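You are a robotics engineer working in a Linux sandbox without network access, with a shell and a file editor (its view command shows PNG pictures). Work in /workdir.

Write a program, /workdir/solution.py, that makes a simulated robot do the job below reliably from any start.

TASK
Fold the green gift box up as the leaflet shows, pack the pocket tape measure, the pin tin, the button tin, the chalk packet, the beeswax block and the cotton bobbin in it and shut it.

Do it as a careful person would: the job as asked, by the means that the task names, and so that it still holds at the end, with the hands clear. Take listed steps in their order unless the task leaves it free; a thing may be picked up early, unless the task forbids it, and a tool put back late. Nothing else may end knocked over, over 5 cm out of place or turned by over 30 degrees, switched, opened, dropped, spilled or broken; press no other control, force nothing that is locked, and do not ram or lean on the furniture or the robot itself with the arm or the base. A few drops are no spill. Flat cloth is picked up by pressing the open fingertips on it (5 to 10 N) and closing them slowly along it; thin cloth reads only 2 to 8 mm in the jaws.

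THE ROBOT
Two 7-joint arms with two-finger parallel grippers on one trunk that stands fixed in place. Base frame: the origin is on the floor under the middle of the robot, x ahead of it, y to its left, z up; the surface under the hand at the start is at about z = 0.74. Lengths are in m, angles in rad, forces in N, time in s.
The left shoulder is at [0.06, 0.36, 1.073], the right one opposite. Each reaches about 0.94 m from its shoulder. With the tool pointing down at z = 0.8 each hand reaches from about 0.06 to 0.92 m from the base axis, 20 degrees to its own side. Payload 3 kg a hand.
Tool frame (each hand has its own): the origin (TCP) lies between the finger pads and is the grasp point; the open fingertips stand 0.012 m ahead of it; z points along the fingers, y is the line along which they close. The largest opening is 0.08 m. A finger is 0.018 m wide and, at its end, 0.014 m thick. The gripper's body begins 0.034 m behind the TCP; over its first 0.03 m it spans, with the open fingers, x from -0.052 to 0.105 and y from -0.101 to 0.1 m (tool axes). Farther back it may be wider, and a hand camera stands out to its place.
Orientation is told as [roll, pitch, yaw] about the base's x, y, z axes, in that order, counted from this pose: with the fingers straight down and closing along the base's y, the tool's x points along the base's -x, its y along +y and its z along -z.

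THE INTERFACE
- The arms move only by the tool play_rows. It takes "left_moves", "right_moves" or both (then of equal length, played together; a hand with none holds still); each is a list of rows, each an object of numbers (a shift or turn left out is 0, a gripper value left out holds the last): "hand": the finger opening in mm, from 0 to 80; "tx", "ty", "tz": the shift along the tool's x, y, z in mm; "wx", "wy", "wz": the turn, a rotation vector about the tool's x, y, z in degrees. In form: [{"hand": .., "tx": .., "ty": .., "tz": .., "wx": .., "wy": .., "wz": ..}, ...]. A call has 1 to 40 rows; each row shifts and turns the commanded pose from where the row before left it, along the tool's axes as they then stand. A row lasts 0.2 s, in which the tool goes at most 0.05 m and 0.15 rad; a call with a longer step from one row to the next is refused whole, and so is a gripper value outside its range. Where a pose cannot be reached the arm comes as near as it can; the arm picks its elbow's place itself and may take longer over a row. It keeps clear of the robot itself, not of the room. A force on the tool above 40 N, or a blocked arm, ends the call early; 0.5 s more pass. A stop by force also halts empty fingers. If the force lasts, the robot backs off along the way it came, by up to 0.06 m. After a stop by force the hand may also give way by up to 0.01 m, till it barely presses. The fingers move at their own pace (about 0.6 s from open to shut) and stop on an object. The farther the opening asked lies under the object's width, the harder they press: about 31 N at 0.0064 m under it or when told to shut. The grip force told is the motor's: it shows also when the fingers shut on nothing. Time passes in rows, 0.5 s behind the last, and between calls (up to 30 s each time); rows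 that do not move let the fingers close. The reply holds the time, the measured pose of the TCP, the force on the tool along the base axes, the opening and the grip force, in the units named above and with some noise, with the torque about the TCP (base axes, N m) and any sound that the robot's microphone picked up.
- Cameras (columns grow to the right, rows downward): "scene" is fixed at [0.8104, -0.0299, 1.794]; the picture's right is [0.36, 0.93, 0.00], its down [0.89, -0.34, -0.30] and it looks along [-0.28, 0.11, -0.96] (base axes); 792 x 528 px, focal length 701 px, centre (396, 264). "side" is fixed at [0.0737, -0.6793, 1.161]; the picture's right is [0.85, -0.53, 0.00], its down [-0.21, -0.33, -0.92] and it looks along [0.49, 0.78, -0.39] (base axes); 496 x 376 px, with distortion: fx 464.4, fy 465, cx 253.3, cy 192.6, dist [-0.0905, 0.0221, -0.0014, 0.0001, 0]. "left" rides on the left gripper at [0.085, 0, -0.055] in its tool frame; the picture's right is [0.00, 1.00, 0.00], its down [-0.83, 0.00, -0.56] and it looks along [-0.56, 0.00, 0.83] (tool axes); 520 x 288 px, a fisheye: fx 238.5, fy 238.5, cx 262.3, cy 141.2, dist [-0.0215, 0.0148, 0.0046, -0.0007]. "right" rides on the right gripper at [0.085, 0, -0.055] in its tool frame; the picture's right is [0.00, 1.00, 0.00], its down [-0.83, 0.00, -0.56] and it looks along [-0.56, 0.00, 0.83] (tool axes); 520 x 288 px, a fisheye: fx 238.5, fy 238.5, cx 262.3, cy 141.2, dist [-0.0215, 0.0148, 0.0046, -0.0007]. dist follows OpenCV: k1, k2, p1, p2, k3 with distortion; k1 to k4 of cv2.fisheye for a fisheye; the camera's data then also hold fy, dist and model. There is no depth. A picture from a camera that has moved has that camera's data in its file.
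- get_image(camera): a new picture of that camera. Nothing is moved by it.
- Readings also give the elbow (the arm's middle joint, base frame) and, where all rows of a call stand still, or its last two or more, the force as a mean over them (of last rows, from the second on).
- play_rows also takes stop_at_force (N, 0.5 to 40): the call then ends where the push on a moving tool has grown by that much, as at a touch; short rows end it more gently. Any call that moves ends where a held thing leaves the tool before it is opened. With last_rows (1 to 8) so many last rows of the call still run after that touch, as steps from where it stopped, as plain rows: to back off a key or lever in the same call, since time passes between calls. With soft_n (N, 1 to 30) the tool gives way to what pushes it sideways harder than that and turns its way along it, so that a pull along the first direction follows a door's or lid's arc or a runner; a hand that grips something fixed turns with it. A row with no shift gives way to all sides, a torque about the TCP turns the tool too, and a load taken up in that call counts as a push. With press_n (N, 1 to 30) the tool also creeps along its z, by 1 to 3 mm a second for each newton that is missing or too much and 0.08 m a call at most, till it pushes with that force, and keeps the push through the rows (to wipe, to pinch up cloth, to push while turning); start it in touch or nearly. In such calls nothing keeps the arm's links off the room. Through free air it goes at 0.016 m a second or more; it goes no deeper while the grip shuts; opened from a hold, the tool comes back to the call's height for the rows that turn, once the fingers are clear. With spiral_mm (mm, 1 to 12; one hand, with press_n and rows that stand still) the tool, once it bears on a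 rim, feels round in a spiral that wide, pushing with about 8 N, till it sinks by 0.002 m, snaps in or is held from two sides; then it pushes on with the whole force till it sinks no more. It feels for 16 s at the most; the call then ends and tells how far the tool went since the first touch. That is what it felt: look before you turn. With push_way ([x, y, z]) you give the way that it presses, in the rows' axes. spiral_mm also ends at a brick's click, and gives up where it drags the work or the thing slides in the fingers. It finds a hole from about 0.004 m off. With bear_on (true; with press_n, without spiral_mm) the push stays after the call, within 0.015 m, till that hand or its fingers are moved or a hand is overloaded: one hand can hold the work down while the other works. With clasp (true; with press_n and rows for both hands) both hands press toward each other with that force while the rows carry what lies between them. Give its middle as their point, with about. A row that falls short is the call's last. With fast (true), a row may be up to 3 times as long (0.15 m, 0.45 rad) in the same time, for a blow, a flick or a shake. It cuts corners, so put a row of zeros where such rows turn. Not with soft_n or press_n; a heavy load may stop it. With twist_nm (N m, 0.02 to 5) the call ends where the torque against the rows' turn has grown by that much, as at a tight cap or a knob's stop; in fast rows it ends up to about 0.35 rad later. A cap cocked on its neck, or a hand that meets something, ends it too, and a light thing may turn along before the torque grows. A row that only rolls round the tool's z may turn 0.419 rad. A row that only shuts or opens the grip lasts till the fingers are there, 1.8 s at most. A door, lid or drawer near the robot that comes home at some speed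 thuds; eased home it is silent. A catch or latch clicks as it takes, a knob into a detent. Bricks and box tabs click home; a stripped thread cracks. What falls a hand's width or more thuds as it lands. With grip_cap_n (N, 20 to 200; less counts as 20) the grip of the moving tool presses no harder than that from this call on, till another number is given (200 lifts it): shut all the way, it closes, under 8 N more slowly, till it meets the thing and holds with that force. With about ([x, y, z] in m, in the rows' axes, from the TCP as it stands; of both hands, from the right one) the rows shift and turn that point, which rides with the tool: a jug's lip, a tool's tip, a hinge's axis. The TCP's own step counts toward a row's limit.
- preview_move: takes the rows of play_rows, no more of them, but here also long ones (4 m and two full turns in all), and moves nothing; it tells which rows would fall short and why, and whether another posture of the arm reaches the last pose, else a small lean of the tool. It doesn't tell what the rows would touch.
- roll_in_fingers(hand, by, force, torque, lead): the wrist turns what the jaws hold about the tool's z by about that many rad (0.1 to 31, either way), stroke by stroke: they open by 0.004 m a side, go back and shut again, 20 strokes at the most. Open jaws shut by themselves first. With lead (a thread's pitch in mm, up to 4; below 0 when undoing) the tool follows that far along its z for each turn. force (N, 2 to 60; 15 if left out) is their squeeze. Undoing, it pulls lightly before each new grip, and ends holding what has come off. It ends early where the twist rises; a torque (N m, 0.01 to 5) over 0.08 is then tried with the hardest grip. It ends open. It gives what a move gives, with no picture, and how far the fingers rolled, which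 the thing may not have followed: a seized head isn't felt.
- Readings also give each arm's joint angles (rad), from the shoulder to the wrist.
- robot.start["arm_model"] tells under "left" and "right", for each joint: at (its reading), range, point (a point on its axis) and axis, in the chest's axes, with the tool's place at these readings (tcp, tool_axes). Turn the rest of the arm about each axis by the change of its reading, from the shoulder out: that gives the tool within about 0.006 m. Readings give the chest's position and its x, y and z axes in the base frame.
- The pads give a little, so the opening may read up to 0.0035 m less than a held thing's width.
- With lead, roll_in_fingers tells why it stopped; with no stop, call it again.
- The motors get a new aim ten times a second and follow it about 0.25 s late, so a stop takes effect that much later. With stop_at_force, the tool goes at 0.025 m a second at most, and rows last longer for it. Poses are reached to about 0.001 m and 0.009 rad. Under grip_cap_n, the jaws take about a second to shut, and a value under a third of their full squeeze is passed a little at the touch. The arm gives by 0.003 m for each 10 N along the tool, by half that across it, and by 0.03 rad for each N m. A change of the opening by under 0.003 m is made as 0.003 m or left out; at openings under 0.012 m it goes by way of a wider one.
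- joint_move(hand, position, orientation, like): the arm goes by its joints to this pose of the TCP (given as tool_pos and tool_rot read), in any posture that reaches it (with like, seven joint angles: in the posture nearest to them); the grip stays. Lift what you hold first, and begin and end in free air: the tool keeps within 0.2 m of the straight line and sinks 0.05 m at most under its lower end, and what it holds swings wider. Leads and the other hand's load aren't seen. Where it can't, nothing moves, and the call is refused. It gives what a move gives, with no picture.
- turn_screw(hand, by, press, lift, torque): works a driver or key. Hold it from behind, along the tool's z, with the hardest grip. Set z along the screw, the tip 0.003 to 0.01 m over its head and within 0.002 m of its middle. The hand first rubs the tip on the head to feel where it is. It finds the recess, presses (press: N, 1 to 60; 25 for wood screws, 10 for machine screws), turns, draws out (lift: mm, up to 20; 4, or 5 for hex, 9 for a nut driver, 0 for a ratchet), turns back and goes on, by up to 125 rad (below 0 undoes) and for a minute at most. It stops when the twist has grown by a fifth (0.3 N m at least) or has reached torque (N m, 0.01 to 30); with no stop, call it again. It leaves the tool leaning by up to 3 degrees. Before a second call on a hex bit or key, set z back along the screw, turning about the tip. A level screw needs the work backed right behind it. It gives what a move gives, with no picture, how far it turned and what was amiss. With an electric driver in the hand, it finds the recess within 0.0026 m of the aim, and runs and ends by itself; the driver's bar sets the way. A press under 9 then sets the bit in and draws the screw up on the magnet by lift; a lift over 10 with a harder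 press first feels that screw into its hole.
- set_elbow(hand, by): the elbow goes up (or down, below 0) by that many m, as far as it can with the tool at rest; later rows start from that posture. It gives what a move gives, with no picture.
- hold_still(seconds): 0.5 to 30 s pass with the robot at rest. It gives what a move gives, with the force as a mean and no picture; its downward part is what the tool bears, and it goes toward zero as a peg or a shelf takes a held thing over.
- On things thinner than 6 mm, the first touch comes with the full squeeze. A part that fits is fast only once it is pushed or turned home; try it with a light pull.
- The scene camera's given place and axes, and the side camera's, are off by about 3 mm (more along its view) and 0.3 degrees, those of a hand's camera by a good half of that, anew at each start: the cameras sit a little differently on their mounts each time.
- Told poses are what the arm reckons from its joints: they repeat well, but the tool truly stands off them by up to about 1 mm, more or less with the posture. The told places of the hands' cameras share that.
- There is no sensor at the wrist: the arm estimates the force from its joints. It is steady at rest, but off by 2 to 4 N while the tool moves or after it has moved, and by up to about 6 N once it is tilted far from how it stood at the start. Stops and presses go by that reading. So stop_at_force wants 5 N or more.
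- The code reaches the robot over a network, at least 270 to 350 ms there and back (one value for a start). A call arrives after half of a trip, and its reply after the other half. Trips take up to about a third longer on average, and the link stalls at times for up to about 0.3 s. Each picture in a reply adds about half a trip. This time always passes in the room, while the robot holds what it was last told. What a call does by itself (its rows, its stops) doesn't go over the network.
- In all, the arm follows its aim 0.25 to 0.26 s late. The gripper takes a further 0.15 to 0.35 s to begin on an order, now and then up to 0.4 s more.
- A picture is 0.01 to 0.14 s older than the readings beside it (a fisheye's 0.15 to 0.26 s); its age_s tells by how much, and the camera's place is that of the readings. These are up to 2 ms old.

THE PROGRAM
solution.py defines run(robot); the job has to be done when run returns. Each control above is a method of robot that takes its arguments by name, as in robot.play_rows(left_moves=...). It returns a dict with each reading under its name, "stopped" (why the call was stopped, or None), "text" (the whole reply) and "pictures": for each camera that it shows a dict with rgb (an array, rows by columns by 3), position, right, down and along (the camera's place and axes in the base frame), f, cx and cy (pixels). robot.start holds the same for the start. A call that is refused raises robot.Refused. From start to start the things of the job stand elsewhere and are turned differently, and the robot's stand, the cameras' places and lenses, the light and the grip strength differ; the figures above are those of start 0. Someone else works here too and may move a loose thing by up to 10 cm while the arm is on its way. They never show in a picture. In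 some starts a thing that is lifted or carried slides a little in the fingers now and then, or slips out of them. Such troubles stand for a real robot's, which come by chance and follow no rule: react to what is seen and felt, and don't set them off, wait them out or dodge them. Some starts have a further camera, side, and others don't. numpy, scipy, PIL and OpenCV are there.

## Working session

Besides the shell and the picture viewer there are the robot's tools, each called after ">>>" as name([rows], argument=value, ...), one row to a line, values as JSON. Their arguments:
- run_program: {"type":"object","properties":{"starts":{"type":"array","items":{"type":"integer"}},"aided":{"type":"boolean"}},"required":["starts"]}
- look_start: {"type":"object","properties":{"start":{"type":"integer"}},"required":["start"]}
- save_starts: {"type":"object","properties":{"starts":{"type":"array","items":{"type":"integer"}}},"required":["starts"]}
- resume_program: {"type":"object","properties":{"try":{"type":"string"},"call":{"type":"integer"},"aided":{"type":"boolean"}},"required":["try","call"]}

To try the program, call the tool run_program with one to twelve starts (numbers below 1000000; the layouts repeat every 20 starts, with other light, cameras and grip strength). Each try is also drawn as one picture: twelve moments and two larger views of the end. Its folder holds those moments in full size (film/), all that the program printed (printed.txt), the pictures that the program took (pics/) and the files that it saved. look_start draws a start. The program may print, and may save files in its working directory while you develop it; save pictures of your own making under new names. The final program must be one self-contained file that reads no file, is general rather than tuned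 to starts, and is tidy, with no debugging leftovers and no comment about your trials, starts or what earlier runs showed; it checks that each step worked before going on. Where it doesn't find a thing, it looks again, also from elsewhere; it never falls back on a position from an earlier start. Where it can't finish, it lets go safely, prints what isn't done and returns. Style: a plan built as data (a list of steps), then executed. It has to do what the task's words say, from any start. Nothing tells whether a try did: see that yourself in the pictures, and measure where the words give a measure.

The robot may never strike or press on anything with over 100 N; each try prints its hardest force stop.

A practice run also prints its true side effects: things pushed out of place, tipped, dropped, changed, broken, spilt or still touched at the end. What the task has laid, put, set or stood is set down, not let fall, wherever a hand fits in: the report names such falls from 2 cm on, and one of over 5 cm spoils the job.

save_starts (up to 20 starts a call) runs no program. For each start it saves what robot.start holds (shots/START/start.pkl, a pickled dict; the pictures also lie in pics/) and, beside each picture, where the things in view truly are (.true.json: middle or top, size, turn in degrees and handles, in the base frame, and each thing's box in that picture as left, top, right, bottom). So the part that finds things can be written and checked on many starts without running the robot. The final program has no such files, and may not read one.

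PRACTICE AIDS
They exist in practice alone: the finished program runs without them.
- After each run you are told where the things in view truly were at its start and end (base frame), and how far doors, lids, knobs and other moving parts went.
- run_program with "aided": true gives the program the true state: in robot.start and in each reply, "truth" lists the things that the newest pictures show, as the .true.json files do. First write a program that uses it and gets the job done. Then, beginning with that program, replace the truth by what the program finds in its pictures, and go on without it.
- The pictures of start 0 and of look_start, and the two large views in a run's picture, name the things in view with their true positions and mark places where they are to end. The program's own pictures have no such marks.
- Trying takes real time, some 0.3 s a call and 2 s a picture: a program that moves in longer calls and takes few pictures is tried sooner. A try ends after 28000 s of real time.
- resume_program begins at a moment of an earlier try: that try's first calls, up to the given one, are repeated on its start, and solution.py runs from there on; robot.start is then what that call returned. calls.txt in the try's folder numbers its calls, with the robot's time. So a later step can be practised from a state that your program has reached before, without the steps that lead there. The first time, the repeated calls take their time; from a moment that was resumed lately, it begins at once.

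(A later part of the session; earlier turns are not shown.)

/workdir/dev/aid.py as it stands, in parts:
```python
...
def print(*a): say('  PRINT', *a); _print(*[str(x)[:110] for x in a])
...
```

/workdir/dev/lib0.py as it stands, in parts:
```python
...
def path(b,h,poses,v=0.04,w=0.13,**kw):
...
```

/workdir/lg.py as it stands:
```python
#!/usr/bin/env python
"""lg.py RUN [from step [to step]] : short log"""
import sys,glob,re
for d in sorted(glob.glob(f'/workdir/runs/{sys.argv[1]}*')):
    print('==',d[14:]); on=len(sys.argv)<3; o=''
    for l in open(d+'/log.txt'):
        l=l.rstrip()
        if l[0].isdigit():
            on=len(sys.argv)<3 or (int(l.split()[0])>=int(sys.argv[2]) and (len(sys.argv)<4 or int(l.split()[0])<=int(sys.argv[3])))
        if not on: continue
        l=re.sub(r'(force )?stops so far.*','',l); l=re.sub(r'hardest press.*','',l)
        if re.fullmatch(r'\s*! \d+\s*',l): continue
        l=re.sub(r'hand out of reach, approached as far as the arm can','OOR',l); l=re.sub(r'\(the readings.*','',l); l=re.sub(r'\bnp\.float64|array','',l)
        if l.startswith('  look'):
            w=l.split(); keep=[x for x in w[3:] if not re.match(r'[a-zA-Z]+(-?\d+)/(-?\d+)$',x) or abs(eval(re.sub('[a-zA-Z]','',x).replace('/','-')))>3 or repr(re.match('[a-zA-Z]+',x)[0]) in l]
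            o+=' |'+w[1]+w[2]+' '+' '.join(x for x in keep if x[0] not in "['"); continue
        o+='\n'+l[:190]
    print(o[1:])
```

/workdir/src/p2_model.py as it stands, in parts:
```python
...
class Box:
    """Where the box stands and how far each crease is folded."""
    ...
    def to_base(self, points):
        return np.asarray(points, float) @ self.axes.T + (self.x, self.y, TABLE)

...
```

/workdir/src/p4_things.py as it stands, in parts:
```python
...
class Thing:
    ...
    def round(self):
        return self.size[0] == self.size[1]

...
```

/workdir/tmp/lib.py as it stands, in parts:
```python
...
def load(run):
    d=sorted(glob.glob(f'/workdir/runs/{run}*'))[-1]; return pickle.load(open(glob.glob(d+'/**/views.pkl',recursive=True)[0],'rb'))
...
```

```bash
cd /workdir; cat dev/kin.py; cat tmp/lib.py; cat dev/x3.py; cat tmp/fake.py; python - <<'E'
import pickle
s=pickle.load(open('shots/0/start.pkl','rb')) if __import__('os').path.exists('shots/0/start.pkl') else None
print(s and s['arm_model'])
E
```

```text
import numpy as np,pickle
from scipy.spatial.transform import Rotation as Rot
def rod(a,t):
    K=np.array([[0,-a[2],a[1]],[a[2],0,-a[0]],[-a[1],a[0],0]]); return np.eye(3)+np.sin(t)*K+(1-np.cos(t))*K@K
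class Arm:
    def __init__(s,start,h):
        m=start['arm_model'][h]; c=np.array(start['chest position'])
        s.at=np.array(m['at']); s.rng=np.array(m['range']); s.pt=np.array(m['point'])+c; s.ax=np.array(m['axis']); s.ax/=np.linalg.norm(s.ax,axis=1)[:,None]
        s.tcp=np.array(m['tcp'])+c; s.R=np.array(m['tool_axes']).T
    def fk(s,q):
        R=np.eye(3); t=np.zeros(3); P=[];A=[]
        for i in range(7):
            P.append(R@s.pt[i]+t); A.append(R@s.ax[i])
            Ri=rod(s.ax[i],q[i]-s.at[i]); t=t+R@(s.pt[i]-Ri@s.pt[i]); R=R@Ri
        return R@s.tcp+t,R@s.R,np.array(P),np.array(A)
    def ik(s,q,p,R,it=30):
        q=q.copy()
        for _ in range(it):
            p0,R0,P,A=s.fk(q); e=np.r_[p-p0,Rot.from_matrix(R@R0.T).as_rotvec()*0.3]
            if np.linalg.norm(e)<1e-4: break
            J=np.vstack([np.cross(A,p0-P).T,A.T*0.3])
            free=np.ones(7)
            for k in range(3):
                Jf=J*free; dq=Jf.T@np.linalg.solve(Jf@Jf.T+1e-4*np.eye(6),e)
                bad=(q+dq<s.rng[:,0])|(q+dq>s.rng[:,1])
                if not (bad&(free>0)).any(): break
                free[bad]=0
            q=np.clip(q+dq*min(1,0.3/max(1e-9,abs(dq).max())),s.rng[:,0],s.rng[:,1])
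        return q,np.linalg.norm(e)
    def follow(s,q,p,R,n=12):
        p0,R0,_,_=s.fk(q); rv=Rot.from_matrix(R0.T@R).as_rotvec()
        for k in range(1,n+1): q,e=s.ik(q,p0+(p-p0)*k/n,R0@Rot.from_rotvec(rv*k/n).as_matrix())
        return q,e
    def caps(s,q):
        p,R,P,A=s.fk(q); x,y,z=R.T
        return {'upper':(P[0],P[3],.065),'fore':(P[3],P[4],.06),'w6':(P[4]-A[5]*.06,P[4]+A[5]*.06,.05),'w7':(p-z*.25,p-z*.12,.048),
                'hand':(p-z*.07-y*.075,p-z*.07+y*.075,.035),'cam':(p-z*.065,p-z*.065+x*.09,.025),'fing':(p,p-z*.04,.02)}
def segd(a,b,c,d):
    t=np.linspace(0,1,15)[:,None]; X=a+(b-a)*t; v=d-c; u=np.clip((X-c)@v/(v@v+1e-12),0,1)[:,None]
    return np.linalg.norm(X-c-v*u,axis=1).min()
def gap(c1,c2):
    return min((segd(a[0],a[1],b[0],b[1])-a[2]-b[2],k,l) for k,a in c1.items() for l,b in c2.items())
import sys,json,pickle,time,glob
exec(''.join(open(f).read() for f in sorted(glob.glob('/workdir/src/p*.py')))+open('/workdir/dev/aid.py').read().split('class Spy')[0])
def load(run):
    d=sorted(glob.glob(f'/workdir/runs/{run}*'))[-1]; return pickle.load(open(glob.glob(d+'/**/views.pkl',recursive=True)[0],'rb'))
def mk(e,mount=None):
    p={**e['picture'],'rgb':cv2.imdecode(e['picture']['rgb'],1)}; m=mount if mount is not None else e['mount'] if e['mount'] is not None else np.zeros(6)
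    v=View(p,m); v.free=np.unpackbits(e['free'])[:v.free.size].reshape(v.free.shape).copy(); return v
def draw(v,box=None,text='',k=1.5,box2=None):
    im=np.array(v.picture['rgb'])[:,:,::-1].astype(float); im=255*(im/255)**0.75; im[v.free==0]*=(0.7,0.7,1.0); im=cv2.resize(im.astype(np.uint8),None,fx=k,fy=k,interpolation=cv2.INTER_CUBIC)
    for b,c in ((box,(0,0,255)),(box2,(255,255,0))):
        if b:
            n,p,w=silhouette(v,b)
            for u in v.project(b.place(n,p)): cv2.circle(im,tuple(np.int32(((u+0.5)*k-0.5)*16)),14,c,-1,8,4)
    cv2.putText(im,text,(5,18),0,0.6,(0,255,255),2); return im
def sheet(ims,cols=2):
    h,w=max(i.shape[0] for i in ims),max(i.shape[1] for i in ims); o=np.zeros((h*-(-len(ims)//cols),w*cols,3),np.uint8)
    for k,i in enumerate(ims): o[k//cols*h:k//cols*h+i.shape[0],k%cols*w:k%cols*w+i.shape[1]]=i
    cv2.imwrite('/workdir/tmp/a.jpg',o)
def diff(box, t):
    d = t.to_box((box.x, box.y, TABLE))
    return f'd{d[0]:.1f},{d[1]:.1f},{box.yaw - t.yaw:.1f} ' + ' '.join(f"{AB[k]}{box.fold.get(k, 0):.0f}/{a:.0f}" for k, a in t.fold.items() if abs(a) > 3 or abs(box.fold.get(k, 0)) > 3)

class Rec(Arms):
    def __init__(s, a): s.aim = dict(a.aim); s.reading = a.reading; s.got = []; s.clicks = 0
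    def play(s, paths, **o):
        for h, P in paths.items(): s.got += P; s.aim[h] = P[-1]
    def wait(s, seconds): pass
    def opening(s, h): return 8
def rows_of(start, poses):
    r = Rec.__new__(Rec); r.aim = {'h': start}; return [r.row('h', p) for p in poses]
def thin(P, n=38):
    P = list(P)
    def key(p): return np.r_[p.pos, p.pos - 200 * p.rot[:, 2], p.pos + 100 * p.rot[:, 0]]
    while len(P) > n:
        K = np.array([key(p) for p in P]); a, b, c = K[:-2], K[1:-1], K[2:]
        u = np.clip(((b - a) * (c - a)).sum(1) / (((c - a) ** 2).sum(1) + 1e-9), 0, 1)[:, None]
        i = 1 + np.argmin(np.linalg.norm(a + u * (c - a) - b, axis=1) + 0.02 * np.linalg.norm(c - a, axis=1)); q = P.pop(i)
        if q.opening is not None and P[i].opening is None: P[i] = replace(P[i], opening=q.opening)
    return P
def probe_run(robot, tests):
    global TABLE
    job = Job(Spy(robot)); JOB.append(job); arms = job.arms
    TABLE = 765.0; y0 = robot.start['left_tool_pos'][1]
    job.box = Box(*PLACES[min(PLACES, key=lambda k: abs(k - y0))]); say(job.box.x, job.box.y, job.box.yaw)
    arms.travel('left', Pose(np.array([450., 450, 1000]), heading(-90))); job.station('right', PARKED['right'])
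    for h, station, jobs in tests:
        x, y, z = h.spot; hand = OTHER[h.hand]
        try:
            arms.rise(h.hand, 0.1); job.station(hand, PARKED[hand]); job.station(h.hand, (x, y, 200))
            rot = heading(FACING[h.hand], h.lean * np.sign(FACING[h.hand]))
            arms.move(h.hand, [job.pose((x, y, z), rot, (9 if h.lean else 0, 0, TIP), h.opening)])
            job.station(hand, station)
        except Trouble as t: say('TROUBLE', t); continue
        for what, folds, act in jobs:
            job.box = replace(job.box, fold=folds); job.arms = rec = Rec(arms); act(job); job.station(hand, station); job.arms = arms
            P = thin(rec.got); out = 'ok30'
            for m in (0, 10, 20, 30):
                def toward(p): d = arms.aim[h.hand].pos - p.pos; d[2] = 0; return replace(p.shifted(m * d / np.linalg.norm(d)), opening=p.opening)
                t = robot.preview_move(**{hand + '_moves': rows_of(arms.aim[hand], [toward(p) for p in P])})['text']
                f = re.search(r'short: row ([\d, ]+) \(row \d+: ([^;]*); short by ([\d.]+)', t)
                if f:
                    ks = [int(k) for k in f[1].split(',')]; p = P[ks[0] - 1]
                    out = f"fails at {m}: {len(ks)} rows, first {job.box.to_box(p.pos).round().tolist()} lean {np.degrees(np.arccos(min(1,-p.rot[2,2]))):.0f} {f[2].replace('the arm would meet the other arm','MEET')[:30]} {f[3]}"; break
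            say(what, out)
    dump()
PLACES = {}
PLACES = {0.1541: (420, 70, 0), 0.1825: (430, 280, -6), 0.1523: (464, 166, 8), 0.1786: (500, 100, 0), 0.044: (520, 230, -10), 0.1644: (570, 100, 0)}
"""kinematic dry run: which poses are out of reach, smallest hand gap"""
exec(open('tmp/lib.py').read())
sys.path.insert(0,'dev'); import kin, geo
ST=pickle.load(open('shots/11/start.pkl','rb')); ARM={h:kin.Arm(ST,h) for h in OTHER}
Arms.bear=lambda *a:None
class Fake:
    Refused=RuntimeError
    def __init__(s,gaps): s.start=ST; s.r={**ST,'text':'heard: click, click'}; s.q={h:np.array(ST[h+'_joint angles']) for h in OTHER}; s.bad={}; s.what=''; s.gaps=gaps; s.n=0
    def play_rows(s,**kw):
        s.n+=1; rows={h:kw.get(h+'_moves',[]) for h in OTHER}
        for h in OTHER:
            p=np.array(s.r[h+'_tool_pos']); R=Rotation.from_euler('xyz',s.r[h+'_tool_rot']).as_matrix()@DOWN
            for k,r in enumerate(rows[h]):
                assert np.linalg.norm([r['tx'],r['ty'],r['tz']])<=50 and np.linalg.norm([r['wx'],r['wy'],r['wz']])<8.5
                p=p+R@[r['tx'],r['ty'],r['tz']]/1000; R=R@turn([r['wx'],r['wy'],r['wz']],1)
                if 'hand' in r: s.r[h+'_grip_width']=max(r['hand'],6)/1000
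                if k%3==2 or k==len(rows[h])-1:
                    s.q[h],e=ARM[h].ik(s.q[h],p,R,12)
                    if e>0.003: s.bad[s.what+' '+h[0]]=max(s.bad.get(s.what+' '+h[0],0),round(e*1000))
                    if s.gaps:
                        o=OTHER[h]; po=np.array(s.r[o+'_tool_pos'])
                        if np.linalg.norm(p-po)<0.3:
                            g=geo.handgap(p*1000,R,s.r[h+'_grip_width']*1000,po*1000,Rotation.from_euler('xyz',s.r[o+'_tool_rot']).as_matrix()@DOWN,s.r[o+'_grip_width']*1000)
                            if g[0]<28: s.bad[s.what+' gap']=min(s.bad.get(s.what+' gap',(99,)),g)
            s.r[h+'_tool_pos']=p; s.r[h+'_tool_rot']=Rotation.from_matrix(R@DOWN).as_euler('xyz')
        return dict(s.r)
    def hold_still(s,**k): return dict(s.r)
def dry(x,y,yaw,gaps=False):
    f=Fake(gaps); job=Job(f); job.box=Box(x,y,yaw); st={}
    def look(hand,*ch):
        for c in ch: job.expect({c:st.get(c,0)})
    job.look=look
    job.station('left',PARKED['left']); job.station('right',PARKED['right'])
    for step in PLAN:
        f.what=step.what
        if step.action in(survey,make_room): continue
        try:
            job.take_hold(step.hold)
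            if step.action is fold:
                h,sta,name,push,top,least=step.arguments; job.station(h,sta); push(job,h,name,top,6.5,**step.options); job.station(h,sta); st[name]=0.58*top-3; job.expect(st)
            elif step.action is raise_back:
                n=[0]
                def lk(hand,*c): job.expect({'back wall':43*n[0]}); n[0]=1
                job.look=lk; step.action(job,*step.arguments); job.look=lambda *a:None
            elif step.action is pack:
                th=step.arguments[0]; job.arms.travel('right',Pose(np.array([550,-150,760.]),heading(45),th.size[1])); put(job,th,th.size[1])
            else: step.action(job,*step.arguments)
        except Trouble as t: f.bad[step.what+' T']=str(t)
    return f.bad
if __name__=='__main__':
    a=list(map(float,sys.argv[1:]))
    for i in range(0,len(a),3): print(a[i:i+3],dry(*a[i:i+3],gaps=len(a)==3))
{'left': {'at': [0.34016, -0.10629, 0.08901, 2.32181, 0.01187, 0.92485, 0.42132], 'range': [[-2.86234, 2.86234], [-1.72788, 1.72788], [-2.86234, 2.86234], [0.10472, 3.03687], [-2.86234, 2.86234], [-0.57596, 3.12414], [-3.64774, 2.07694]], 'point': [[0.06, 0.36, 0.0], [0.06, 0.36, 0.0], [0.0284, 0.3712, 0.3142], [0.103, 0.337, 0.3229], [0.4278, 0.1902, 0.1579], [0.4278, 0.1902, 0.1579], [0.5082, 0.1542, 0.051]], 'axis': [[0.0, 0.0, -1.0], [0.3337, 0.9427, 0.0], [0.0999, -0.0354, -0.9944], [0.4157, 0.9095, 0.0094], [-0.729, 0.327, 0.6013], [0.4093, 0.9124, 0.0], [-0.0006, 0.0003, 1.0]], 'slides': [False, False, False, False, False, False, False], 'tcp': [0.5082, 0.1542, -0.049], 'tool_axes': [[-1.0, 0.0002, -0.0006], [0.0002, 1.0, -0.0003], [0.0006, -0.0003, -1.0]]}, 'right': {'at': [0.03648, -0.25011, 0.07522, 2.42409, 0.02234, 0.96691, 0.09721], 'range': [[-2.86234, 2.86234], [-1.72788, 1.72788], [-2.86234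, 2.86234], [0.10472, 3.03687], [-2.86234, 2.86234], [-0.57596, 3.12414], [-3.64774, 2.07694]], 'point': [[0.06, -0.36, 0.0], [0.06, -0.36, 0.0], [-0.0182, -0.3629, 0.3062], [0.0613, -0.3537, 0.3265], [0.4223, -0.3169, 0.1764], [0.4223, -0.3169, 0.1764], [0.5099, -0.3084, 0.0694]], 'axis': [[0.0, 0.0, 1.0], [-0.0365, 0.9993, 0.0], [-0.2474, -0.009, 0.9689], [-0.1092, 0.9938, -0.0186], [0.8194, 0.0794, -0.5677], [-0.0966, 0.9953, -0.0002], [0.0001, -0.0002, -1.0]], 'slides': [False, False, False, False, False, False, False], 'tcp': [0.5099, -0.3084, -0.0306], 'tool_axes': [[-1.0, 0.0004, -0.0001], [0.0004, 1.0, -0.0002], [0.0001, -0.0002, -1.0]]}}
```

```bash
cd /workdir; cat > tmp/q.py <<'E'
exec(open('tmp/lib.py').read())
for d in sorted(glob.glob('runs/084*')):
    S=pickle.load(open(d+'/states.pkl','rb')); s=S[max(S)]; e=s['edge']; b=S[min(12,max(S))]['box']; B=Box(*b)
    p=B.to_base((-145,250,0)); lf=s['leaflet']
    f=np.polyfit(e[:,1],e[:,0],1) if len(e)>5 else [0,0]
    print(d[-3:],np.round(b[:3]),'finger',p.round()[:2],'edge n',len(e),'y',e[:,1].min() if len(e) else 0,e[:,1].max() if len(e) else 0,np.percentile(e[:,0],[10,50,90]).round() if len(e) else 0,np.round(f,2),'leaflet',len(lf) and (lf[:,0].min().round(),lf[:,1].min().round(),lf[:,1].max().round()))
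E
python tmp/q.py; for s in 201 206 207; do echo == $s; a=$(grep "^12 " runs/084_start$s/log.txt | sed -E 's/.*call ([0-9]+).*/\1/'); awk -v a=$a '$1>=a+11 && $1<=a+19' runs/084_start$s/trace.txt | sed -E 's/(ns|fs|nfe|ffe|nbe|fbe|T|I)[0-9]+ //g' | cut -c1-200; done
```

```text
200 [495. 197.  -3.] finger [363. 455.] edge n 303 y -52.0 599.0 [281. 284. 284.] [2.0000e-02 2.7416e+02] leaflet (np.float32(743.0), np.float32(-144.0), np.float32(340.0))
201 [515. 192.   2.] finger [359. 435.] edge n 283 y -46.0 599.0 [278. 284. 284.] [3.0000e-02 2.7184e+02] leaflet (np.float32(740.0), np.float32(-84.0), np.float32(404.0))
202 [507. 142.  -1.] finger [367. 395.] edge n 351 y -181.0 599.0 [284. 335. 335.] [7.0000e-02 3.0922e+02] leaflet (np.float32(725.0), np.float32(-200.0), np.float32(372.0))
203 [531. 162.   3.] finger [371. 403.] edge n 349 y -184.0 599.0 [277. 383. 386.] [1.6000e-01 3.2682e+02] leaflet (np.float32(801.0), np.float32(-108.0), np.float32(484.0))
205 [543. 162.  -9.] finger [441. 432.] edge n 404 y -250.0 599.0 [308. 434. 437.] [6.0000e-02 3.9474e+02] leaflet (np.float32(909.0), np.float32(-128.0), np.float32(340.0))
206 [495. 181.   3.] finger [339. 424.] edge n 327 y -133.0 599.0 [233. 236. 236.] [1.0000e-02 2.3307e+02] leaflet (np.float32(642.0), np.float32(-160.0), np.float32(484.0))
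207 [527. 111.   9.] finger [343. 333.] edge n 385 y -250.0 599.0 [297. 386. 389.] [9.0000e-02 3.5498e+02] leaflet (np.float32(731.0), np.float32(-132.0), np.float32(488.0))
209 [496. 194.  -2.] finger [359. 448.] edge n 335 y -250.0 587.0 [317. 383. 386.] [-5.0000e-02  3.7456e+02] leaflet (np.float32(779.0), np.float32(-248.0), np.float32(412.0))
210 [461. 205. -12.] finger [371. 480.] edge n 271 y -214.0 488.0 [287. 332. 335.] [-2.0000e-02  3.3234e+02] leaflet (np.float32(792.0), np.float32(-208.0), np.float32(360.0))
213 [542. 223.  -2.] finger [406. 478.] edge n 344 y -250.0 599.0 [330. 428. 431.] [-1.3000e-01  4.2083e+02] leaflet (np.float32(869.0), np.float32(44.0), np.float32(516.0))
216 [484. 196.   1.] finger [336. 445.] edge n 308 y -250.0 599.0 [284. 284. 287.] [2.0000e-02 2.7814e+02] leaflet (np.float32(663.0), np.float32(-116.0), np.float32(496.0))
217 [460. 216. -13.] finger [373. 491.] edge n 392 y -250.0 599.0 [272. 329. 335.] [-3.0000e-02  3.1905e+02] leaflet (np.float32(785.0), np.float32(-12.0), np.float32(512.0))
== 201
179 t457 516,195 L[2,421,199]F0,-1,-0w0e2 R[1,159,17]F-8,-7,27w80e17 J-1.49,0.13,0.97,2.36,-0.16,0.72,-1.93/0.69,1.58,0.92,0.57,-0.84,0.94,-0.53
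180 t459 516,195 L[1,329,189]F-1,0,0w0e1 R[2,159,17]F-8,-8,27w80e17 J-1.40,-0.01,1.05,2.49,0.01,0.66,-1.89/0.69,1.59,0.92,0.57,-0.84,0.95,-0.53
182 t463 516,195 L[-150,253,86]F-0,-0,0w0e1 R[-1,155,17]F-7,-7,26w80e17 J-1.18,-0.04,0.89,2.89,0.79,0.49,-2.56/0.69,1.59,0.92,0.57,-0.84,0.95,-0.53
183 t465 516,196 L[-148,250,16]F-1,-1,1w0e1 R[-0,155,17]F-6,-3,26w80e17 J-0.28,0.29,0.04,2.93,0.08,-0.08,-1.85/0.69,1.59,0.92,0.57,-0.84,0.94,-0.53
184 t467 516,196 L[-146,250,12]F1,-1,-0w0e9 R[-0,156,17]F-1,-0,1w80e18 J-0.27,0.31,0.03,2.92,0.08,-0.09,-1.85/0.70,1.59,0.92,0.56,-0.84,0.95,-0.53
185 t468 517,196 L[-146,250,12]F-1,-1,-0w0e0 R[-0,156,17]F-2,-1,1w80e12 J-0.27,0.31,0.03,2.92,0.08,-0.09,-1.85/0.69,1.58,0.92,0.57,-0.84,0.95,-0.53
186 t470 517,196 L[-146,250,12]F-1,-1,-1w0e0 R[1,156,29]F-1,0,0w80e1 J-0.27,0.31,0.04,2.92,0.08,-0.09,-1.85/0.66,1.54,0.92,0.64,-0.84,0.94,-0.50
187 t472 517,196 L[-146,250,12]F-1,-0,0w0e0 R[-4,56,199]F-1,-1,-0w80e1 J-0.27,0.31,0.04,2.92,0.08,-0.09,-1.85/0.15,1.02,1.06,1.46,-0.82,0.90,-0.33
== 206
241 t605 495,183 L[-1,329,190]F1,2,3w0e1 R[2,157,17]F-7,-5,25w80e16 J-1.24,-0.12,0.90,2.57,0.15,0.65,-1.98/0.52,1.52,1.01,0.90,-1.04,0.88,-0.36
243 t609 495,183 L[-151,253,87]F1,1,3w0e1 R[0,157,17]F-7,-6,26w80e16 J-0.99,-0.12,0.75,2.96,0.91,0.50,-2.62/0.52,1.52,1.01,0.90,-1.04,0.88,-0.36
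244 t610 495,183 L[-149,249,17]F2,-1,3w0e1 R[0,157,17]F-8,-5,25w80e16 J-0.32,0.28,0.20,2.99,0.44,-0.13,-2.08/0.52,1.52,1.01,0.90,-1.04,0.88,-0.36
245 t613 497,183 L[-143,249,12]F2,1,5w10e6 R[0,158,18]F-2,1,2w80e17 J-0.30,0.30,0.19,2.96,0.44,-0.14,-2.08/0.52,1.52,1.01,0.90,-1.04,0.88,-0.36
246 t616 500,182 L[-143,249,12]F1,-0,4w28e0 R[0,158,18]F-3,3,-0w80e0 J-0.30,0.30,0.19,2.96,0.44,-0.14,-2.08/0.52,1.52,1.01,0.90,-1.04,0.88,-0.36
247 t618 500,182 L[-143,249,12]F1,-0,4w28e0 R[1,158,29]F-1,2,-2w80e0 J-0.30,0.30,0.19,2.96,0.44,-0.14,-2.08/0.51,1.49,1.01,0.93,-1.03,0.89,-0.35
248 t620 500,182 L[-143,249,12]F2,-1,3w28e0 R[-4,58,199]F0,2,-0w80e1 J-0.30,0.30,0.19,2.96,0.44,-0.13,-2.08/0.05,1.09,1.19,1.56,-0.98,0.94,-0.23
249 t621 500,182 L[-143,249,24]F1,0,2w28e0 R[-4,58,200]F1,2,0w80e1 J-0.27,0.24,0.16,2.98,0.45,-0.09,-2.08/0.05,1.09,1.20,1.55,-0.98,0.94,-0.23
== 207
179 t454 527,113 L[-0,329,193]F-1,0,1w0e3 R[1,157,17]F-5,-4,26w79e16 J-0.18,-0.14,0.00,2.64,0.00,0.64,-1.60/0.24,1.43,1.03,1.27,-1.11,0.82,-0.41
181 t457 527,113 L[-152,254,89]F2,-0,2w0e2 R[2,156,17]F-5,-4,26w79e16 J0.19,-0.13,-0.06,3.02,1.10,0.33,-2.36/0.24,1.43,1.03,1.27,-1.11,0.82,-0.41
182 t460 527,113 L[-149,250,20]F-0,-1,-0w0e3 R[1,156,17]F-5,-4,25w79e16 J0.12,0.30,0.25,2.87,1.27,-0.07,-2.32/0.24,1.43,1.03,1.27,-1.11,0.82,-0.41
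183 t462 527,113 L[-148,251,14]F-0,1,2w0e11 R[2,156,17]F1,1,3w80e17 J0.02,0.33,0.34,2.86,1.25,-0.11,-2.32/0.24,1.43,1.03,1.27,-1.11,0.81,-0.41
184 t463 527,113 L[-147,250,15]F-0,0,1w0e0 R[1,156,18]F-0,2,0w80e12 J0.02,0.33,0.34,2.86,1.25,-0.11,-2.32/0.24,1.42,1.03,1.28,-1.10,0.81,-0.41
185 t464 527,113 L[-148,250,15]F0,0,1w0e0 R[1,156,18]F0,0,2w80e12 J0.02,0.33,0.34,2.86,1.25,-0.11,-2.32/0.24,1.42,1.03,1.28,-1.10,0.81,-0.41
186 t465 527,113 L[-148,250,15]F0,0,1w0e0 R[1,156,18]F-0,2,1w80e11 J0.02,0.33,0.34,2.86,1.25,-0.11,-2.32/0.24,1.42,1.03,1.28,-1.10,0.81,-0.41
187 t466 527,113 L[-147,250,15]F0,0,1w0e0 R[1,156,18]F-0,1,1w80e207 J0.02,0.33,0.34,2.86,1.25,-0.11,-2.32/0.24,1.42,1.03,1.28,-1.10,0.81,-0.41
```

View /workdir/runs/084_start202/film/11_541s.png

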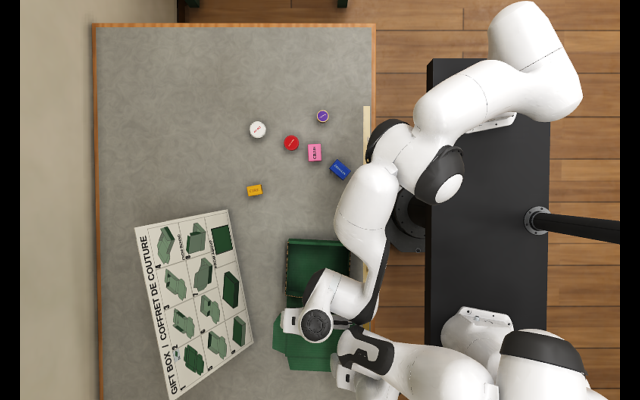

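```bash
cd /workdir; for s in 200 203 205 209 217 201 206 207; do echo == $s; a=$(grep "^12 " runs/084_start$s/log.txt | sed -E 's/.*call ([0-9]+).*/\1/'); b=$(grep "^13 " runs/084_start$s/log.txt | sed -E 's/.*call ([0-9]+).*/\1/'); awk -v a=$a -v b=$b '$1>=a && $1<=b' runs/084_start$s/trace.txt | grep -E "L\[-1[0-9][0-9],2[0-9][0-9],[0-9]{1,2}\]" | sed -E 's/(ns|fs|nfe|ffe|nbe|fbe|T|I|F)[0-9]+ //g; s/R\[[^ ]*//' | cut -c1-140 | tail -4; done; cat runs/084_start202/calls.txt | sed -n '181,185p' | cut -c1-300
```

```text
== 200
193 t498 496,202 L[-149,252,20]F0,0,-0w0e3  J1.23,-0.92,-2.00,2.75,-1.69,0.81,-0.88/0.82,1.53,0.56,0.53,-0.45,0.88,-0.49
194 t501 496,202 L[-139,252,15]F-11,3,-1w0e4  J1.28,-0.94,-2.02,2.72,-1.67,0.83,-0.89/0.82,1.53,0.56,0.52,-0.45,0.88,-0.48
201 t527 497,202 nw14 L[-151,255,90]F-2,-1,-0w0e3  J0.93,-1.02,-1.75,2.77,-1.14,0.89,-1.38/0.82,1.54,0.56,0.50,-0.45,0.89,-0.49
202 t529 497,202 nw14 L[-150,255,18]F-1,1,0w0e4  J1.13,-1.04,-2.05,2.69,-1.35,0.77,-1.31/0.82,1.54,0.56,0.50,-0.45,0.89,-0.49
== 203
193 t489 531,164 L[-145,251,11]F-22,4,3w0e9  J-0.12,0.31,-0.00,2.89,0.09,-0.04,-1.73/0.57,1.43,0.76,0.88,-0.70,0.80,-0.53
200 t515 532,164 nw12 L[-150,255,87]F-1,0,2w0e2  J-2.01,0.17,1.72,2.92,0.41,0.36,-2.20/0.57,1.43,0.76,0.87,-0.69,0.80,-0.52
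201 t517 532,164 nw12 L[-148,251,18]F-0,-0,1w0e2  J-0.16,0.29,-0.06,2.90,-0.24,-0.05,-1.50/0.57,1.43,0.76,0.88,-0.69,0.80,-0.52
202 t520 532,164 nw11 L[-138,251,13]F-12,1,4w0e3  J-0.17,0.32,-0.04,2.87,-0.24,-0.04,-1.50/0.57,1.43,0.76,0.87,-0.69,0.80,-0.52
== 205
147 t388 544,165 L[-151,255,87]F-0,-1,0w0e1  J0.07,0.14,-0.31,2.65,0.63,0.58,-2.54/0.84,1.52,0.23,0.48,-0.06,0.87,-0.56
148 t390 544,165 L[-149,252,17]F-1,-1,0w0e2  J-0.09,0.36,-0.05,2.71,0.25,0.07,-2.13/0.84,1.51,0.21,0.49,-0.04,0.87,-0.57
149 t393 544,164 L[-139,252,13]F-9,0,2w0e3  J-0.11,0.38,-0.04,2.68,0.17,0.08,-2.05/0.84,1.52,0.21,0.48,-0.04,0.86,-0.56
== 209
195 t513 501,198 L[-140,250,15]F-5,1,-0w0e4  J1.29,-0.92,-2.03,2.74,-1.69,0.81,-0.81/0.75,1.46,0.60,0.69,-0.51,0.82,-0.47
202 t540 501,198 nw6 L[-151,253,89]F0,1,1w0e3  J0.91,-0.98,-1.75,2.81,-1.15,0.85,-1.33/0.75,1.47,0.59,0.68,-0.51,0.82,-0.47
203 t542 501,198 nw6 L[-150,249,20]F2,1,-0w0e3  J1.27,-0.86,-2.02,2.77,-1.68,0.75,-0.83/0.75,1.47,0.59,0.69,-0.51,0.82,-0.47
204 t546 501,198 nw7 L[-139,249,15]F-7,0,-1w0e5  J1.32,-0.89,-2.04,2.73,-1.67,0.77,-0.83/0.75,1.47,0.59,0.68,-0.51,0.82,-0.47
== 217
150 t386 461,217 L[-151,254,87]F0,1,1w0e1  J1.09,-0.50,-1.79,2.75,-0.52,0.60,-1.98/0.90,1.55,0.42,0.46,-0.35,0.87,-0.31
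151 t388 461,218 L[-149,251,18]F0,1,-1w0e2  J1.92,-0.41,-2.61,2.72,-1.26,0.22,-1.26/0.90,1.55,0.43,0.46,-0.36,0.86,-0.31
152 t391 462,217 L[-139,252,13]F-9,4,1w0e3  J1.76,-0.50,-2.44,2.67,-1.36,0.34,-1.19/0.88,1.53,0.44,0.50,-0.38,0.85,-0.29
== 201
225 t539 521,196 L[-141,250,13]F-2,-0,-0w0e4  J-0.22,0.31,0.04,2.89,0.27,-0.05,-1.99/0.91,1.55,0.23,0.42,-0.02,0.93,-0.70
232 t565 520,196 L[-152,253,88]F-0,-0,0w0e2  J-1.44,-0.05,1.15,2.87,0.78,0.51,-2.56/0.91,1.54,0.23,0.42,-0.02,0.93,-0.70
233 t567 520,196 L[-150,248,19]F-1,-0,2w0e3  J-0.30,0.28,-0.04,2.91,-0.29,-0.06,-1.59/0.91,1.54,0.23,0.42,-0.02,0.93,-0.70
234 t571 520,196 L[-141,250,14]F-14,1,0w0e6  J-0.30,0.31,-0.03,2.88,-0.29,-0.04,-1.58/0.91,1.54,0.23,0.42,-0.02,0.93,-0.69
== 206
249 t621 500,182 L[-143,249,24]F1,0,2w28e0  J-0.27,0.24,0.16,2.98,0.45,-0.09,-2.08/0.05,1.09,1.20,1.55,-0.98,0.94,-0.23
261 t645 501,183 L[-151,254,86]F1,1,3w0e0  J1.66,0.14,-1.89,2.90,0.92,0.55,-2.66/0.55,1.50,0.93,0.86,-0.94,0.85,-0.38
262 t647 501,183 L[-149,251,17]F2,1,4w0e1  J1.09,0.58,-0.92,2.79,1.62,0.45,-2.94/0.55,1.50,0.93,0.86,-0.94,0.85,-0.38
263 t650 502,183 L[-139,251,13]F-8,2,4w0e3  J1.06,0.61,-0.91,2.75,1.60,0.46,-2.92/0.55,1.50,0.93,0.85,-0.94,0.85,-0.37
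== 207
189 t469 527,113 L[-148,250,57]F0,0,0w0e175  J0.65,0.06,-0.41,3.03,0.52,0.06,-1.68/0.24,1.42,1.02,1.28,-1.10,0.81,-0.41
200 t490 527,113 L[-151,253,87]F-1,-0,1w0e0  J1.94,0.51,-1.71,2.97,1.49,0.79,-2.55/0.26,1.42,1.01,1.26,-1.08,0.81,-0.42
201 t493 527,113 L[-149,250,17]F-0,1,1w0e0  J1.99,1.32,-1.16,2.87,1.91,1.23,-2.30/0.26,1.42,1.01,1.26,-1.08,0.81,-0.42
202 t497 528,114 L[-139,252,13]F-7,4,0w0e3  J2.10,1.68,-1.12,2.86,2.03,1.56,-2.21/0.26,1.42,1.01,1.26,-1.08,0.81,-0.41
181 462.8 s play_rows
182 465.5 s play_rows
183 467.3 s play_rows
184 470.6 s play_rows
185 472.0 s play_rows
```

```bash
cd /workdir; for s in 203 205 207; do ./lg.py 084_start$s 13 16 | grep -v PRINT | cut -c1-230 | head -24; done
```

```text
== 084_start203
13 slide the far wing within reach call 208 t542 531,164,2
14 crease the far wing call 208 t542 531,164,2
  ! 211  the left forearm leant on something, up to 6 N |217l d-0.6,-0.6,-0.3 fw90/90
15 start the flap call 217 t573 531,164,3
  ! 221 stopped in row 5 (right hand): the arm was blocked (hand on the other arm); the commanded pose is now the measured one the left forearm leant on something, up to 32 N
  ! 222  the left forearm leant on something, up to 8 N
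  ! 227  right OOR: row 4 (row 4: the arm is stretched; short by 0.013 m and 0.035 rad) |228r d0.0,-0.3,0.2 |236l d-0.6,-0.8,0.2
  ! 240 stopped in row 5 (right hand): the force on the tool passed its limit at 47 N  the left forearm leant on something, up to 36 N
  ! 241  right OOR: row 1 (row 1: the arm would meet the other arm; short by 0.004 m and 0.0 rad)
  ! 242  right OOR: row 1 (row 1: the arm would meet the other arm; short by 0.037 m and 0.0 rad)
  ! 246  right OOR: row 8 (row 8: the arm is stretched; short by 0.001 m and 0.105 rad) |247r d-0.6,0.2,-0.2
== 084_start205
13 slide the far wing within reach call 155 t416 544,163,-10 |160l d0.3,-1.4,0.3 |168l d0.4,-1.4,0.2
14 crease the far wing call 168 t446 537,153,-3
  ! 170  right OOR: row 10 (row 10: the arm is stretched; short by 0.022 m and 0.0 rad) |171r d1.7,-3.8,0.1 |179l d-0.3,-1.4,-0.0
  ! 182 stopped in row 11 (right hand): the arm was blocked (hand on the other arm); the commanded pose is now the measured one the left forearm leant on something, up to 24 N
  ! 183  right OOR: row 2 (row 2: the arm would meet the other arm; short by 0.004 m and 0.0 rad) the left forearm leant on something, up to 10 N
  ! 184  right OOR: row 1 (row 1: the arm would meet the other arm; short by 0.037 m and 0.0 rad) the right wrist leant on something, up to 7 N
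  ! 185  the left forearm leant on something, up to 14 N
  ! 188  right OOR: row 8 (row 8: the arm is stretched; short by 0.001 m and 0.105 rad) |189r d1.5,-2.9,0.0
  ! 196  right OOR: row 5 (row 5: the arm is stretched; short by 0.013 m and 0.07 rad) |197r d1.4,-2.5,0.0 |204l d0.4,-0.9,0.0
  ! 207  the left forearm leant on something, up to 15 N |213l d0.7,-1.0,-0.4 fw92/92
15 start the flap call 213 t541 540,156,-2 |221l d-0.3,-0.5,0.4 fl21/22
16 raise the back wall call 221 t567 540,155,-3 |226r d0.8,-1.6,0.3 |232l d-0.6,-1.3,0.3 |246l d0.4,-2.6,-0.5 T80/84 I99/95 fl48/51
== 084_start207
13 slide the far wing within reach call 208 t519 529,113,9
14 crease the far wing call 208 t519 529,113,9
  ! 210 stopped in row 3 (right hand): the arm was blocked (hand on the other arm); the commanded pose is now the measured one the left forearm leant on something, up to 38 N
  ! 211  the left forearm leant on something, up to 11 N |217r d0.4,-1.3,-0.6 |224l d-0.1,-0.9,-0.4
  ! 226 stopped in row 3 (right hand): the force on the tool passed its limit at 40 N  the left forearm leant on something, up to 26 N
  ! 227  the left forearm leant on something, up to 14 N |233r d0.4,-0.5,-0.5 |240l d0.6,-0.9,-0.2
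  ! 242 stopped in row 3 (right hand): the arm was blocked (hand on the other arm); the commanded pose is now the measured one the left forearm leant on something, up to 29 N
  ! 243  the left forearm leant on something, up to 7 N
```

```bash
cd /workdir; t(){ awk -v a=$2 -v b=$3 '$1>=a && $1<=b' runs/084_start$1/trace.txt | sed -E 's/(ns|fs|nfe|ffe|nbe|fbe|T|I|F)[0-9]+ //g' | cut -c1-190; }; echo 203; t 203 208 222; echo 205; t 205 178 183; echo 207; t 207 207 211;  t 207 223 226; echo 200;  t 200 207 222
```

```text
203
209 t546 531,164 nw92 L[152,253,86]F0,0,2w0e1 R[0,156,16]F3,-2,22w80e18 J-2.55,-0.84,2.27,1.83,1.10,1.09,-2.38/0.57,1.43,0.75,0.87,-0.69,0.80,-0.52
210 t548 531,164 nw92 L[150,249,18]F0,-2,2w0e1 R[0,156,16]F3,-1,21w80e18 J-2.41,-1.03,2.26,1.84,1.09,0.85,-2.27/0.57,1.43,0.75,0.87,-0.69,0.80,-0.52
211 t551 531,164 nw92 L[140,251,13]F7,1,0w0e3 R[-1,156,16]F-0,-2,22w80e18 J-2.40,-1.02,2.27,1.88,1.11,0.83,-2.29/0.57,1.43,0.75,0.88,-0.69,0.80,-0.53
212 t560 532,165 nw92 fw125 L[79,253,42]F3,-2,6w0e3 R[-2,156,17]F0,-2,22w80e18 J-2.44,-0.83,2.24,2.07,1.25,1.00,-2.55/0.57,1.43,0.76,0.87,-0.69,0.80,-0.54
213 t561 532,165 nw92 fw152 L[70,254,30]F-1,-1,7w0e2 R[-2,156,17]F0,-3,23w80e18 J-2.44,-0.84,2.25,2.09,1.27,0.99,-2.57/0.57,1.43,0.76,0.87,-0.69,0.80,-0.54
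214 t567 532,165 nw92 fw153 L[70,254,30]F-1,-0,7w0e2 R[-2,156,17]F0,-2,22w80e18 J-2.44,-0.84,2.25,2.09,1.27,0.99,-2.57/0.57,1.43,0.76,0.87,-0.69,0.80,-0.54
215 t570 532,165 nw92 fw90 L[126,253,109]F-0,-1,1w0e2 R[-2,156,17]F-0,-3,22w80e18 J-2.43,-0.79,2.16,1.94,1.12,1.12,-2.41/0.57,1.43,0.76,0.87,-0.69,0.80,-0.54
216 t573 532,165 nw92 fw90 L[2,330,192]F2,-1,2w0e3 R[-2,156,17]F-0,-3,23w80e18 J-1.91,-0.57,1.62,2.39,0.77,0.89,-2.37/0.57,1.43,0.76,0.87,-0.69,0.80,-0.54
218 t578 532,165 nw92 fw90 L[5,349,87]F-1,-1,2w0e2 R[1,156,17]F-0,-3,22w80e18 J-2.23,-1.05,1.88,2.14,0.97,1.24,-0.90/0.57,1.43,0.76,0.87,-0.69,0.80,-0.54
219 t580 532,165 nw92 fw90 L[2,348,18]F0,0,2w0e2 R[1,156,17]F-1,-3,24w80e18 J-2.24,-1.05,2.05,2.29,1.42,0.89,-1.16/0.57,1.43,0.76,0.87,-0.69,0.80,-0.54
220 t583 532,165 nw92 fw90 L[1,339,14]F1,11,0w0e4 R[1,156,17]F-1,-4,23w80e18 J-2.22,-1.05,2.06,2.29,1.43,0.87,-1.14/0.57,1.43,0.76,0.88,-0.69,0.80,-0.54
221 t585 531,162 nw92 fw90 L[4,338,20]F0,-1,1w0e31 R[2,154,17]F-1,-2,2w80e18 J-2.23,-1.07,2.04,2.25,1.30,0.96,-1.05/0.56,1.42,0.75,0.89,-0.69,0.80,-0.53
222 t586 531,163 nw92 fw90 L[4,338,31]F0,-0,2w0e1 R[1,155,17]F-0,1,1w80e1 J-2.21,-1.05,2.01,2.26,1.28,0.97,-1.04/0.57,1.42,0.75,0.88,-0.69,0.80,-0.53
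205
178 t464 538,156 nw89 L[-1,330,190]F-1,-0,-0w0e1 R[2,158,17]F-6,-8,26w80e18 J-0.44,0.10,0.20,2.35,-0.03,0.69,-1.85/0.81,1.32,0.21,0.85,-0.01,0.73,-0.67
180 t468 538,156 nw89 L[150,254,87]F0,-1,0w0e1 R[1,158,17]F-6,-9,26w80e18 J-0.46,0.69,0.36,1.80,0.12,0.76,-1.87/0.81,1.32,0.21,0.85,-0.01,0.73,-0.67
181 t470 538,156 nw89 L[149,251,19]F-1,-0,0w0e2 R[1,158,17]F-5,-6,25w80e18 J-0.18,0.77,0.12,1.81,-0.15,0.57,-1.58/0.81,1.32,0.21,0.85,-0.01,0.73,-0.67
182 t473 538,155 nw89 L[142,256,15]F-1,1,1w0e8 R[1,157,17]F-1,-3,5w80e18 J-0.26,0.77,0.20,1.84,-0.28,0.55,-1.50/0.81,1.31,0.21,0.85,-0.01,0.73,-0.67
183 t474 538,155 nw89 L[142,256,15]F-1,0,-0w0e0 R[1,157,17]F0,-0,1w80e12 J-0.27,0.77,0.20,1.84,-0.28,0.55,-1.50/0.81,1.31,0.21,0.86,-0.01,0.73,-0.67
207
207 t519 528,114 nw90 L[-0,330,190]F-1,0,0w0e1 R[5,158,17]F1,-1,22w80e15 J1.45,1.42,-1.72,2.52,1.36,1.54,-2.48/0.26,1.42,1.01,1.25,-1.08,0.81,-0.41
209 t523 528,114 nw90 L[151,254,88]F0,1,1w0e1 R[2,157,17]F2,-1,23w80e15 J1.04,1.35,-1.39,2.00,1.66,1.55,-2.38/0.26,1.42,1.01,1.25,-1.08,0.81,-0.41
210 t525 528,112 nw90 L[151,249,24]F0,-0,0w0e7 R[1,156,17]F-1,-2,5w80e15 J0.92,1.04,-0.99,1.97,1.23,0.90,-2.19/0.25,1.42,1.01,1.26,-1.08,0.81,-0.41
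211 t527 528,113 nw90 L[150,249,34]F1,1,1w0e2 R[2,157,17]F-0,1,2w80e1 J0.93,1.02,-1.00,1.98,1.21,0.91,-2.18/0.26,1.42,1.01,1.26,-1.08,0.80,-0.41
223 t548 528,113 nw90 L[-1,331,190]F-0,1,1w0e1 R[1,158,17]F-8,-4,25w80e13 J1.54,0.78,-1.70,2.54,0.97,1.00,-2.30/0.27,1.41,1.00,1.25,-1.06,0.80,-0.42
225 t551 528,113 nw90 L[150,254,87]F1,1,1w0e1 R[2,158,17]F-8,-4,25w80e13 J0.84,0.86,-1.03,2.01,1.28,1.09,-2.33/0.26,1.41,1.00,1.26,-1.06,0.79,-0.42
226 t553 528,112 nw90 L[150,251,20]F0,0,1w0e3 R[2,157,17]F2,-1,8w80e13 J0.87,0.98,-0.91,1.98,1.15,0.81,-2.15/0.27,1.41,0.99,1.26,-1.06,0.80,-0.42
200
208 t553 497,202 nw97 L[151,252,90]F-1,1,-0w0e4 R[1,157,17]F3,-4,22w80e17 J1.90,-1.19,-1.94,1.85,-0.94,1.03,-1.33/0.81,1.53,0.56,0.53,-0.45,0.87,-0.48
209 t554 497,202 nw97 L[149,249,20]F-0,1,-0w0e3 R[1,157,17]F3,0,20w80e17 J2.08,-1.12,-2.14,1.87,-1.22,0.94,-1.09/0.81,1.52,0.56,0.54,-0.45,0.87,-0.48
210 t558 497,202 nw97 fw3 L[139,250,17]F5,3,-2w0e5 R[0,157,17]F1,-4,23w80e17 J2.06,-1.11,-2.15,1.90,-1.24,0.92,-1.07/0.81,1.52,0.56,0.54,-0.45,0.87,-0.49
211 t567 497,202 nw97 fw6 L[77,253,44]F-1,0,-2w0e4 R[-0,158,17]F1,-4,23w80e17 J1.74,-1.18,-2.00,2.09,-1.04,0.90,-1.30/0.81,1.52,0.56,0.54,-0.45,0.87,-0.50
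212 t569 497,202 nw97 fw6 L[70,253,32]F-1,1,-1w0e4 R[-0,158,17]F1,-4,23w80e17 J1.74,-1.19,-2.02,2.10,-1.06,0.88,-1.29/0.81,1.52,0.56,0.54,-0.45,0.87,-0.50
213 t574 497,202 nw97 fw6 L[70,253,32]F-1,1,-1w0e4 R[-0,158,17]F1,-3,22w80e17 J1.74,-1.19,-2.02,2.10,-1.06,0.88,-1.29/0.81,1.52,0.56,0.54,-0.45,0.87,-0.50
214 t578 497,202 nw97 fw6 L[125,253,111]F-0,1,-1w0e4 R[-0,158,17]F1,-5,23w80e17 J1.80,-1.15,-1.89,1.96,-0.93,1.04,-1.32/0.81,1.52,0.56,0.54,-0.45,0.87,-0.50
215 t580 497,202 nw97 fw6 L[0,330,194]F-0,-0,-2w0e4 R[-0,158,17]F-0,-5,24w80e17 J1.29,-0.86,-1.58,2.33,-1.02,1.10,-1.30/0.82,1.54,0.56,0.50,-0.44,0.89,-0.50
217 t584 497,202 nw97 fw6 L[151,252,90]F-1,-1,-1w0e4 R[2,157,17]F-1,-5,24w80e17 J1.88,-1.19,-1.94,1.86,-0.94,1.03,-1.32/0.83,1.54,0.56,0.50,-0.44,0.89,-0.50
218 t586 497,202 nw97 fw6 L[150,249,21]F-1,-0,-2w0e4 R[2,157,17]F-0,-4,24w80e17 J2.07,-1.12,-2.14,1.87,-1.22,0.94,-1.08/0.82,1.54,0.56,0.50,-0.45,0.89,-0.50
219 t590 497,202 nw97 fw10 L[139,249,18]F10,2,-1w0e7 R[1,157,17]F-1,-6,24w80e17 J2.04,-1.11,-2.14,1.92,-1.24,0.92,-1.06/0.83,1.54,0.56,0.49,-0.44,0.89,-0.50
220 t598 497,203 nw97 fw126 L[78,252,46]F0,0,4w0e6 R[1,158,17]F-0,-2,23w80e17 J1.73,-1.18,-2.00,2.10,-1.05,0.90,-1.28/0.83,1.54,0.56,0.49,-0.44,0.89,-0.51
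221 t600 497,203 nw97 fw158 L[69,254,28]F-2,-2,4w0e0 R[1,158,17]F-0,-2,23w80e17 J1.73,-1.19,-2.03,2.11,-1.08,0.87,-1.27/0.83,1.54,0.56,0.49,-0.44,0.89,-0.51
222 t606 497,203 nw97 fw158 L[69,254,28]F-2,-2,4w0e0 R[1,158,17]F-0,-1,23w80e17 J1.73,-1.19,-2.03,2.11,-1.08,0.87,-1.27/0.83,1.54,0.56,0.49,-0.44,0.89,-0.51
```

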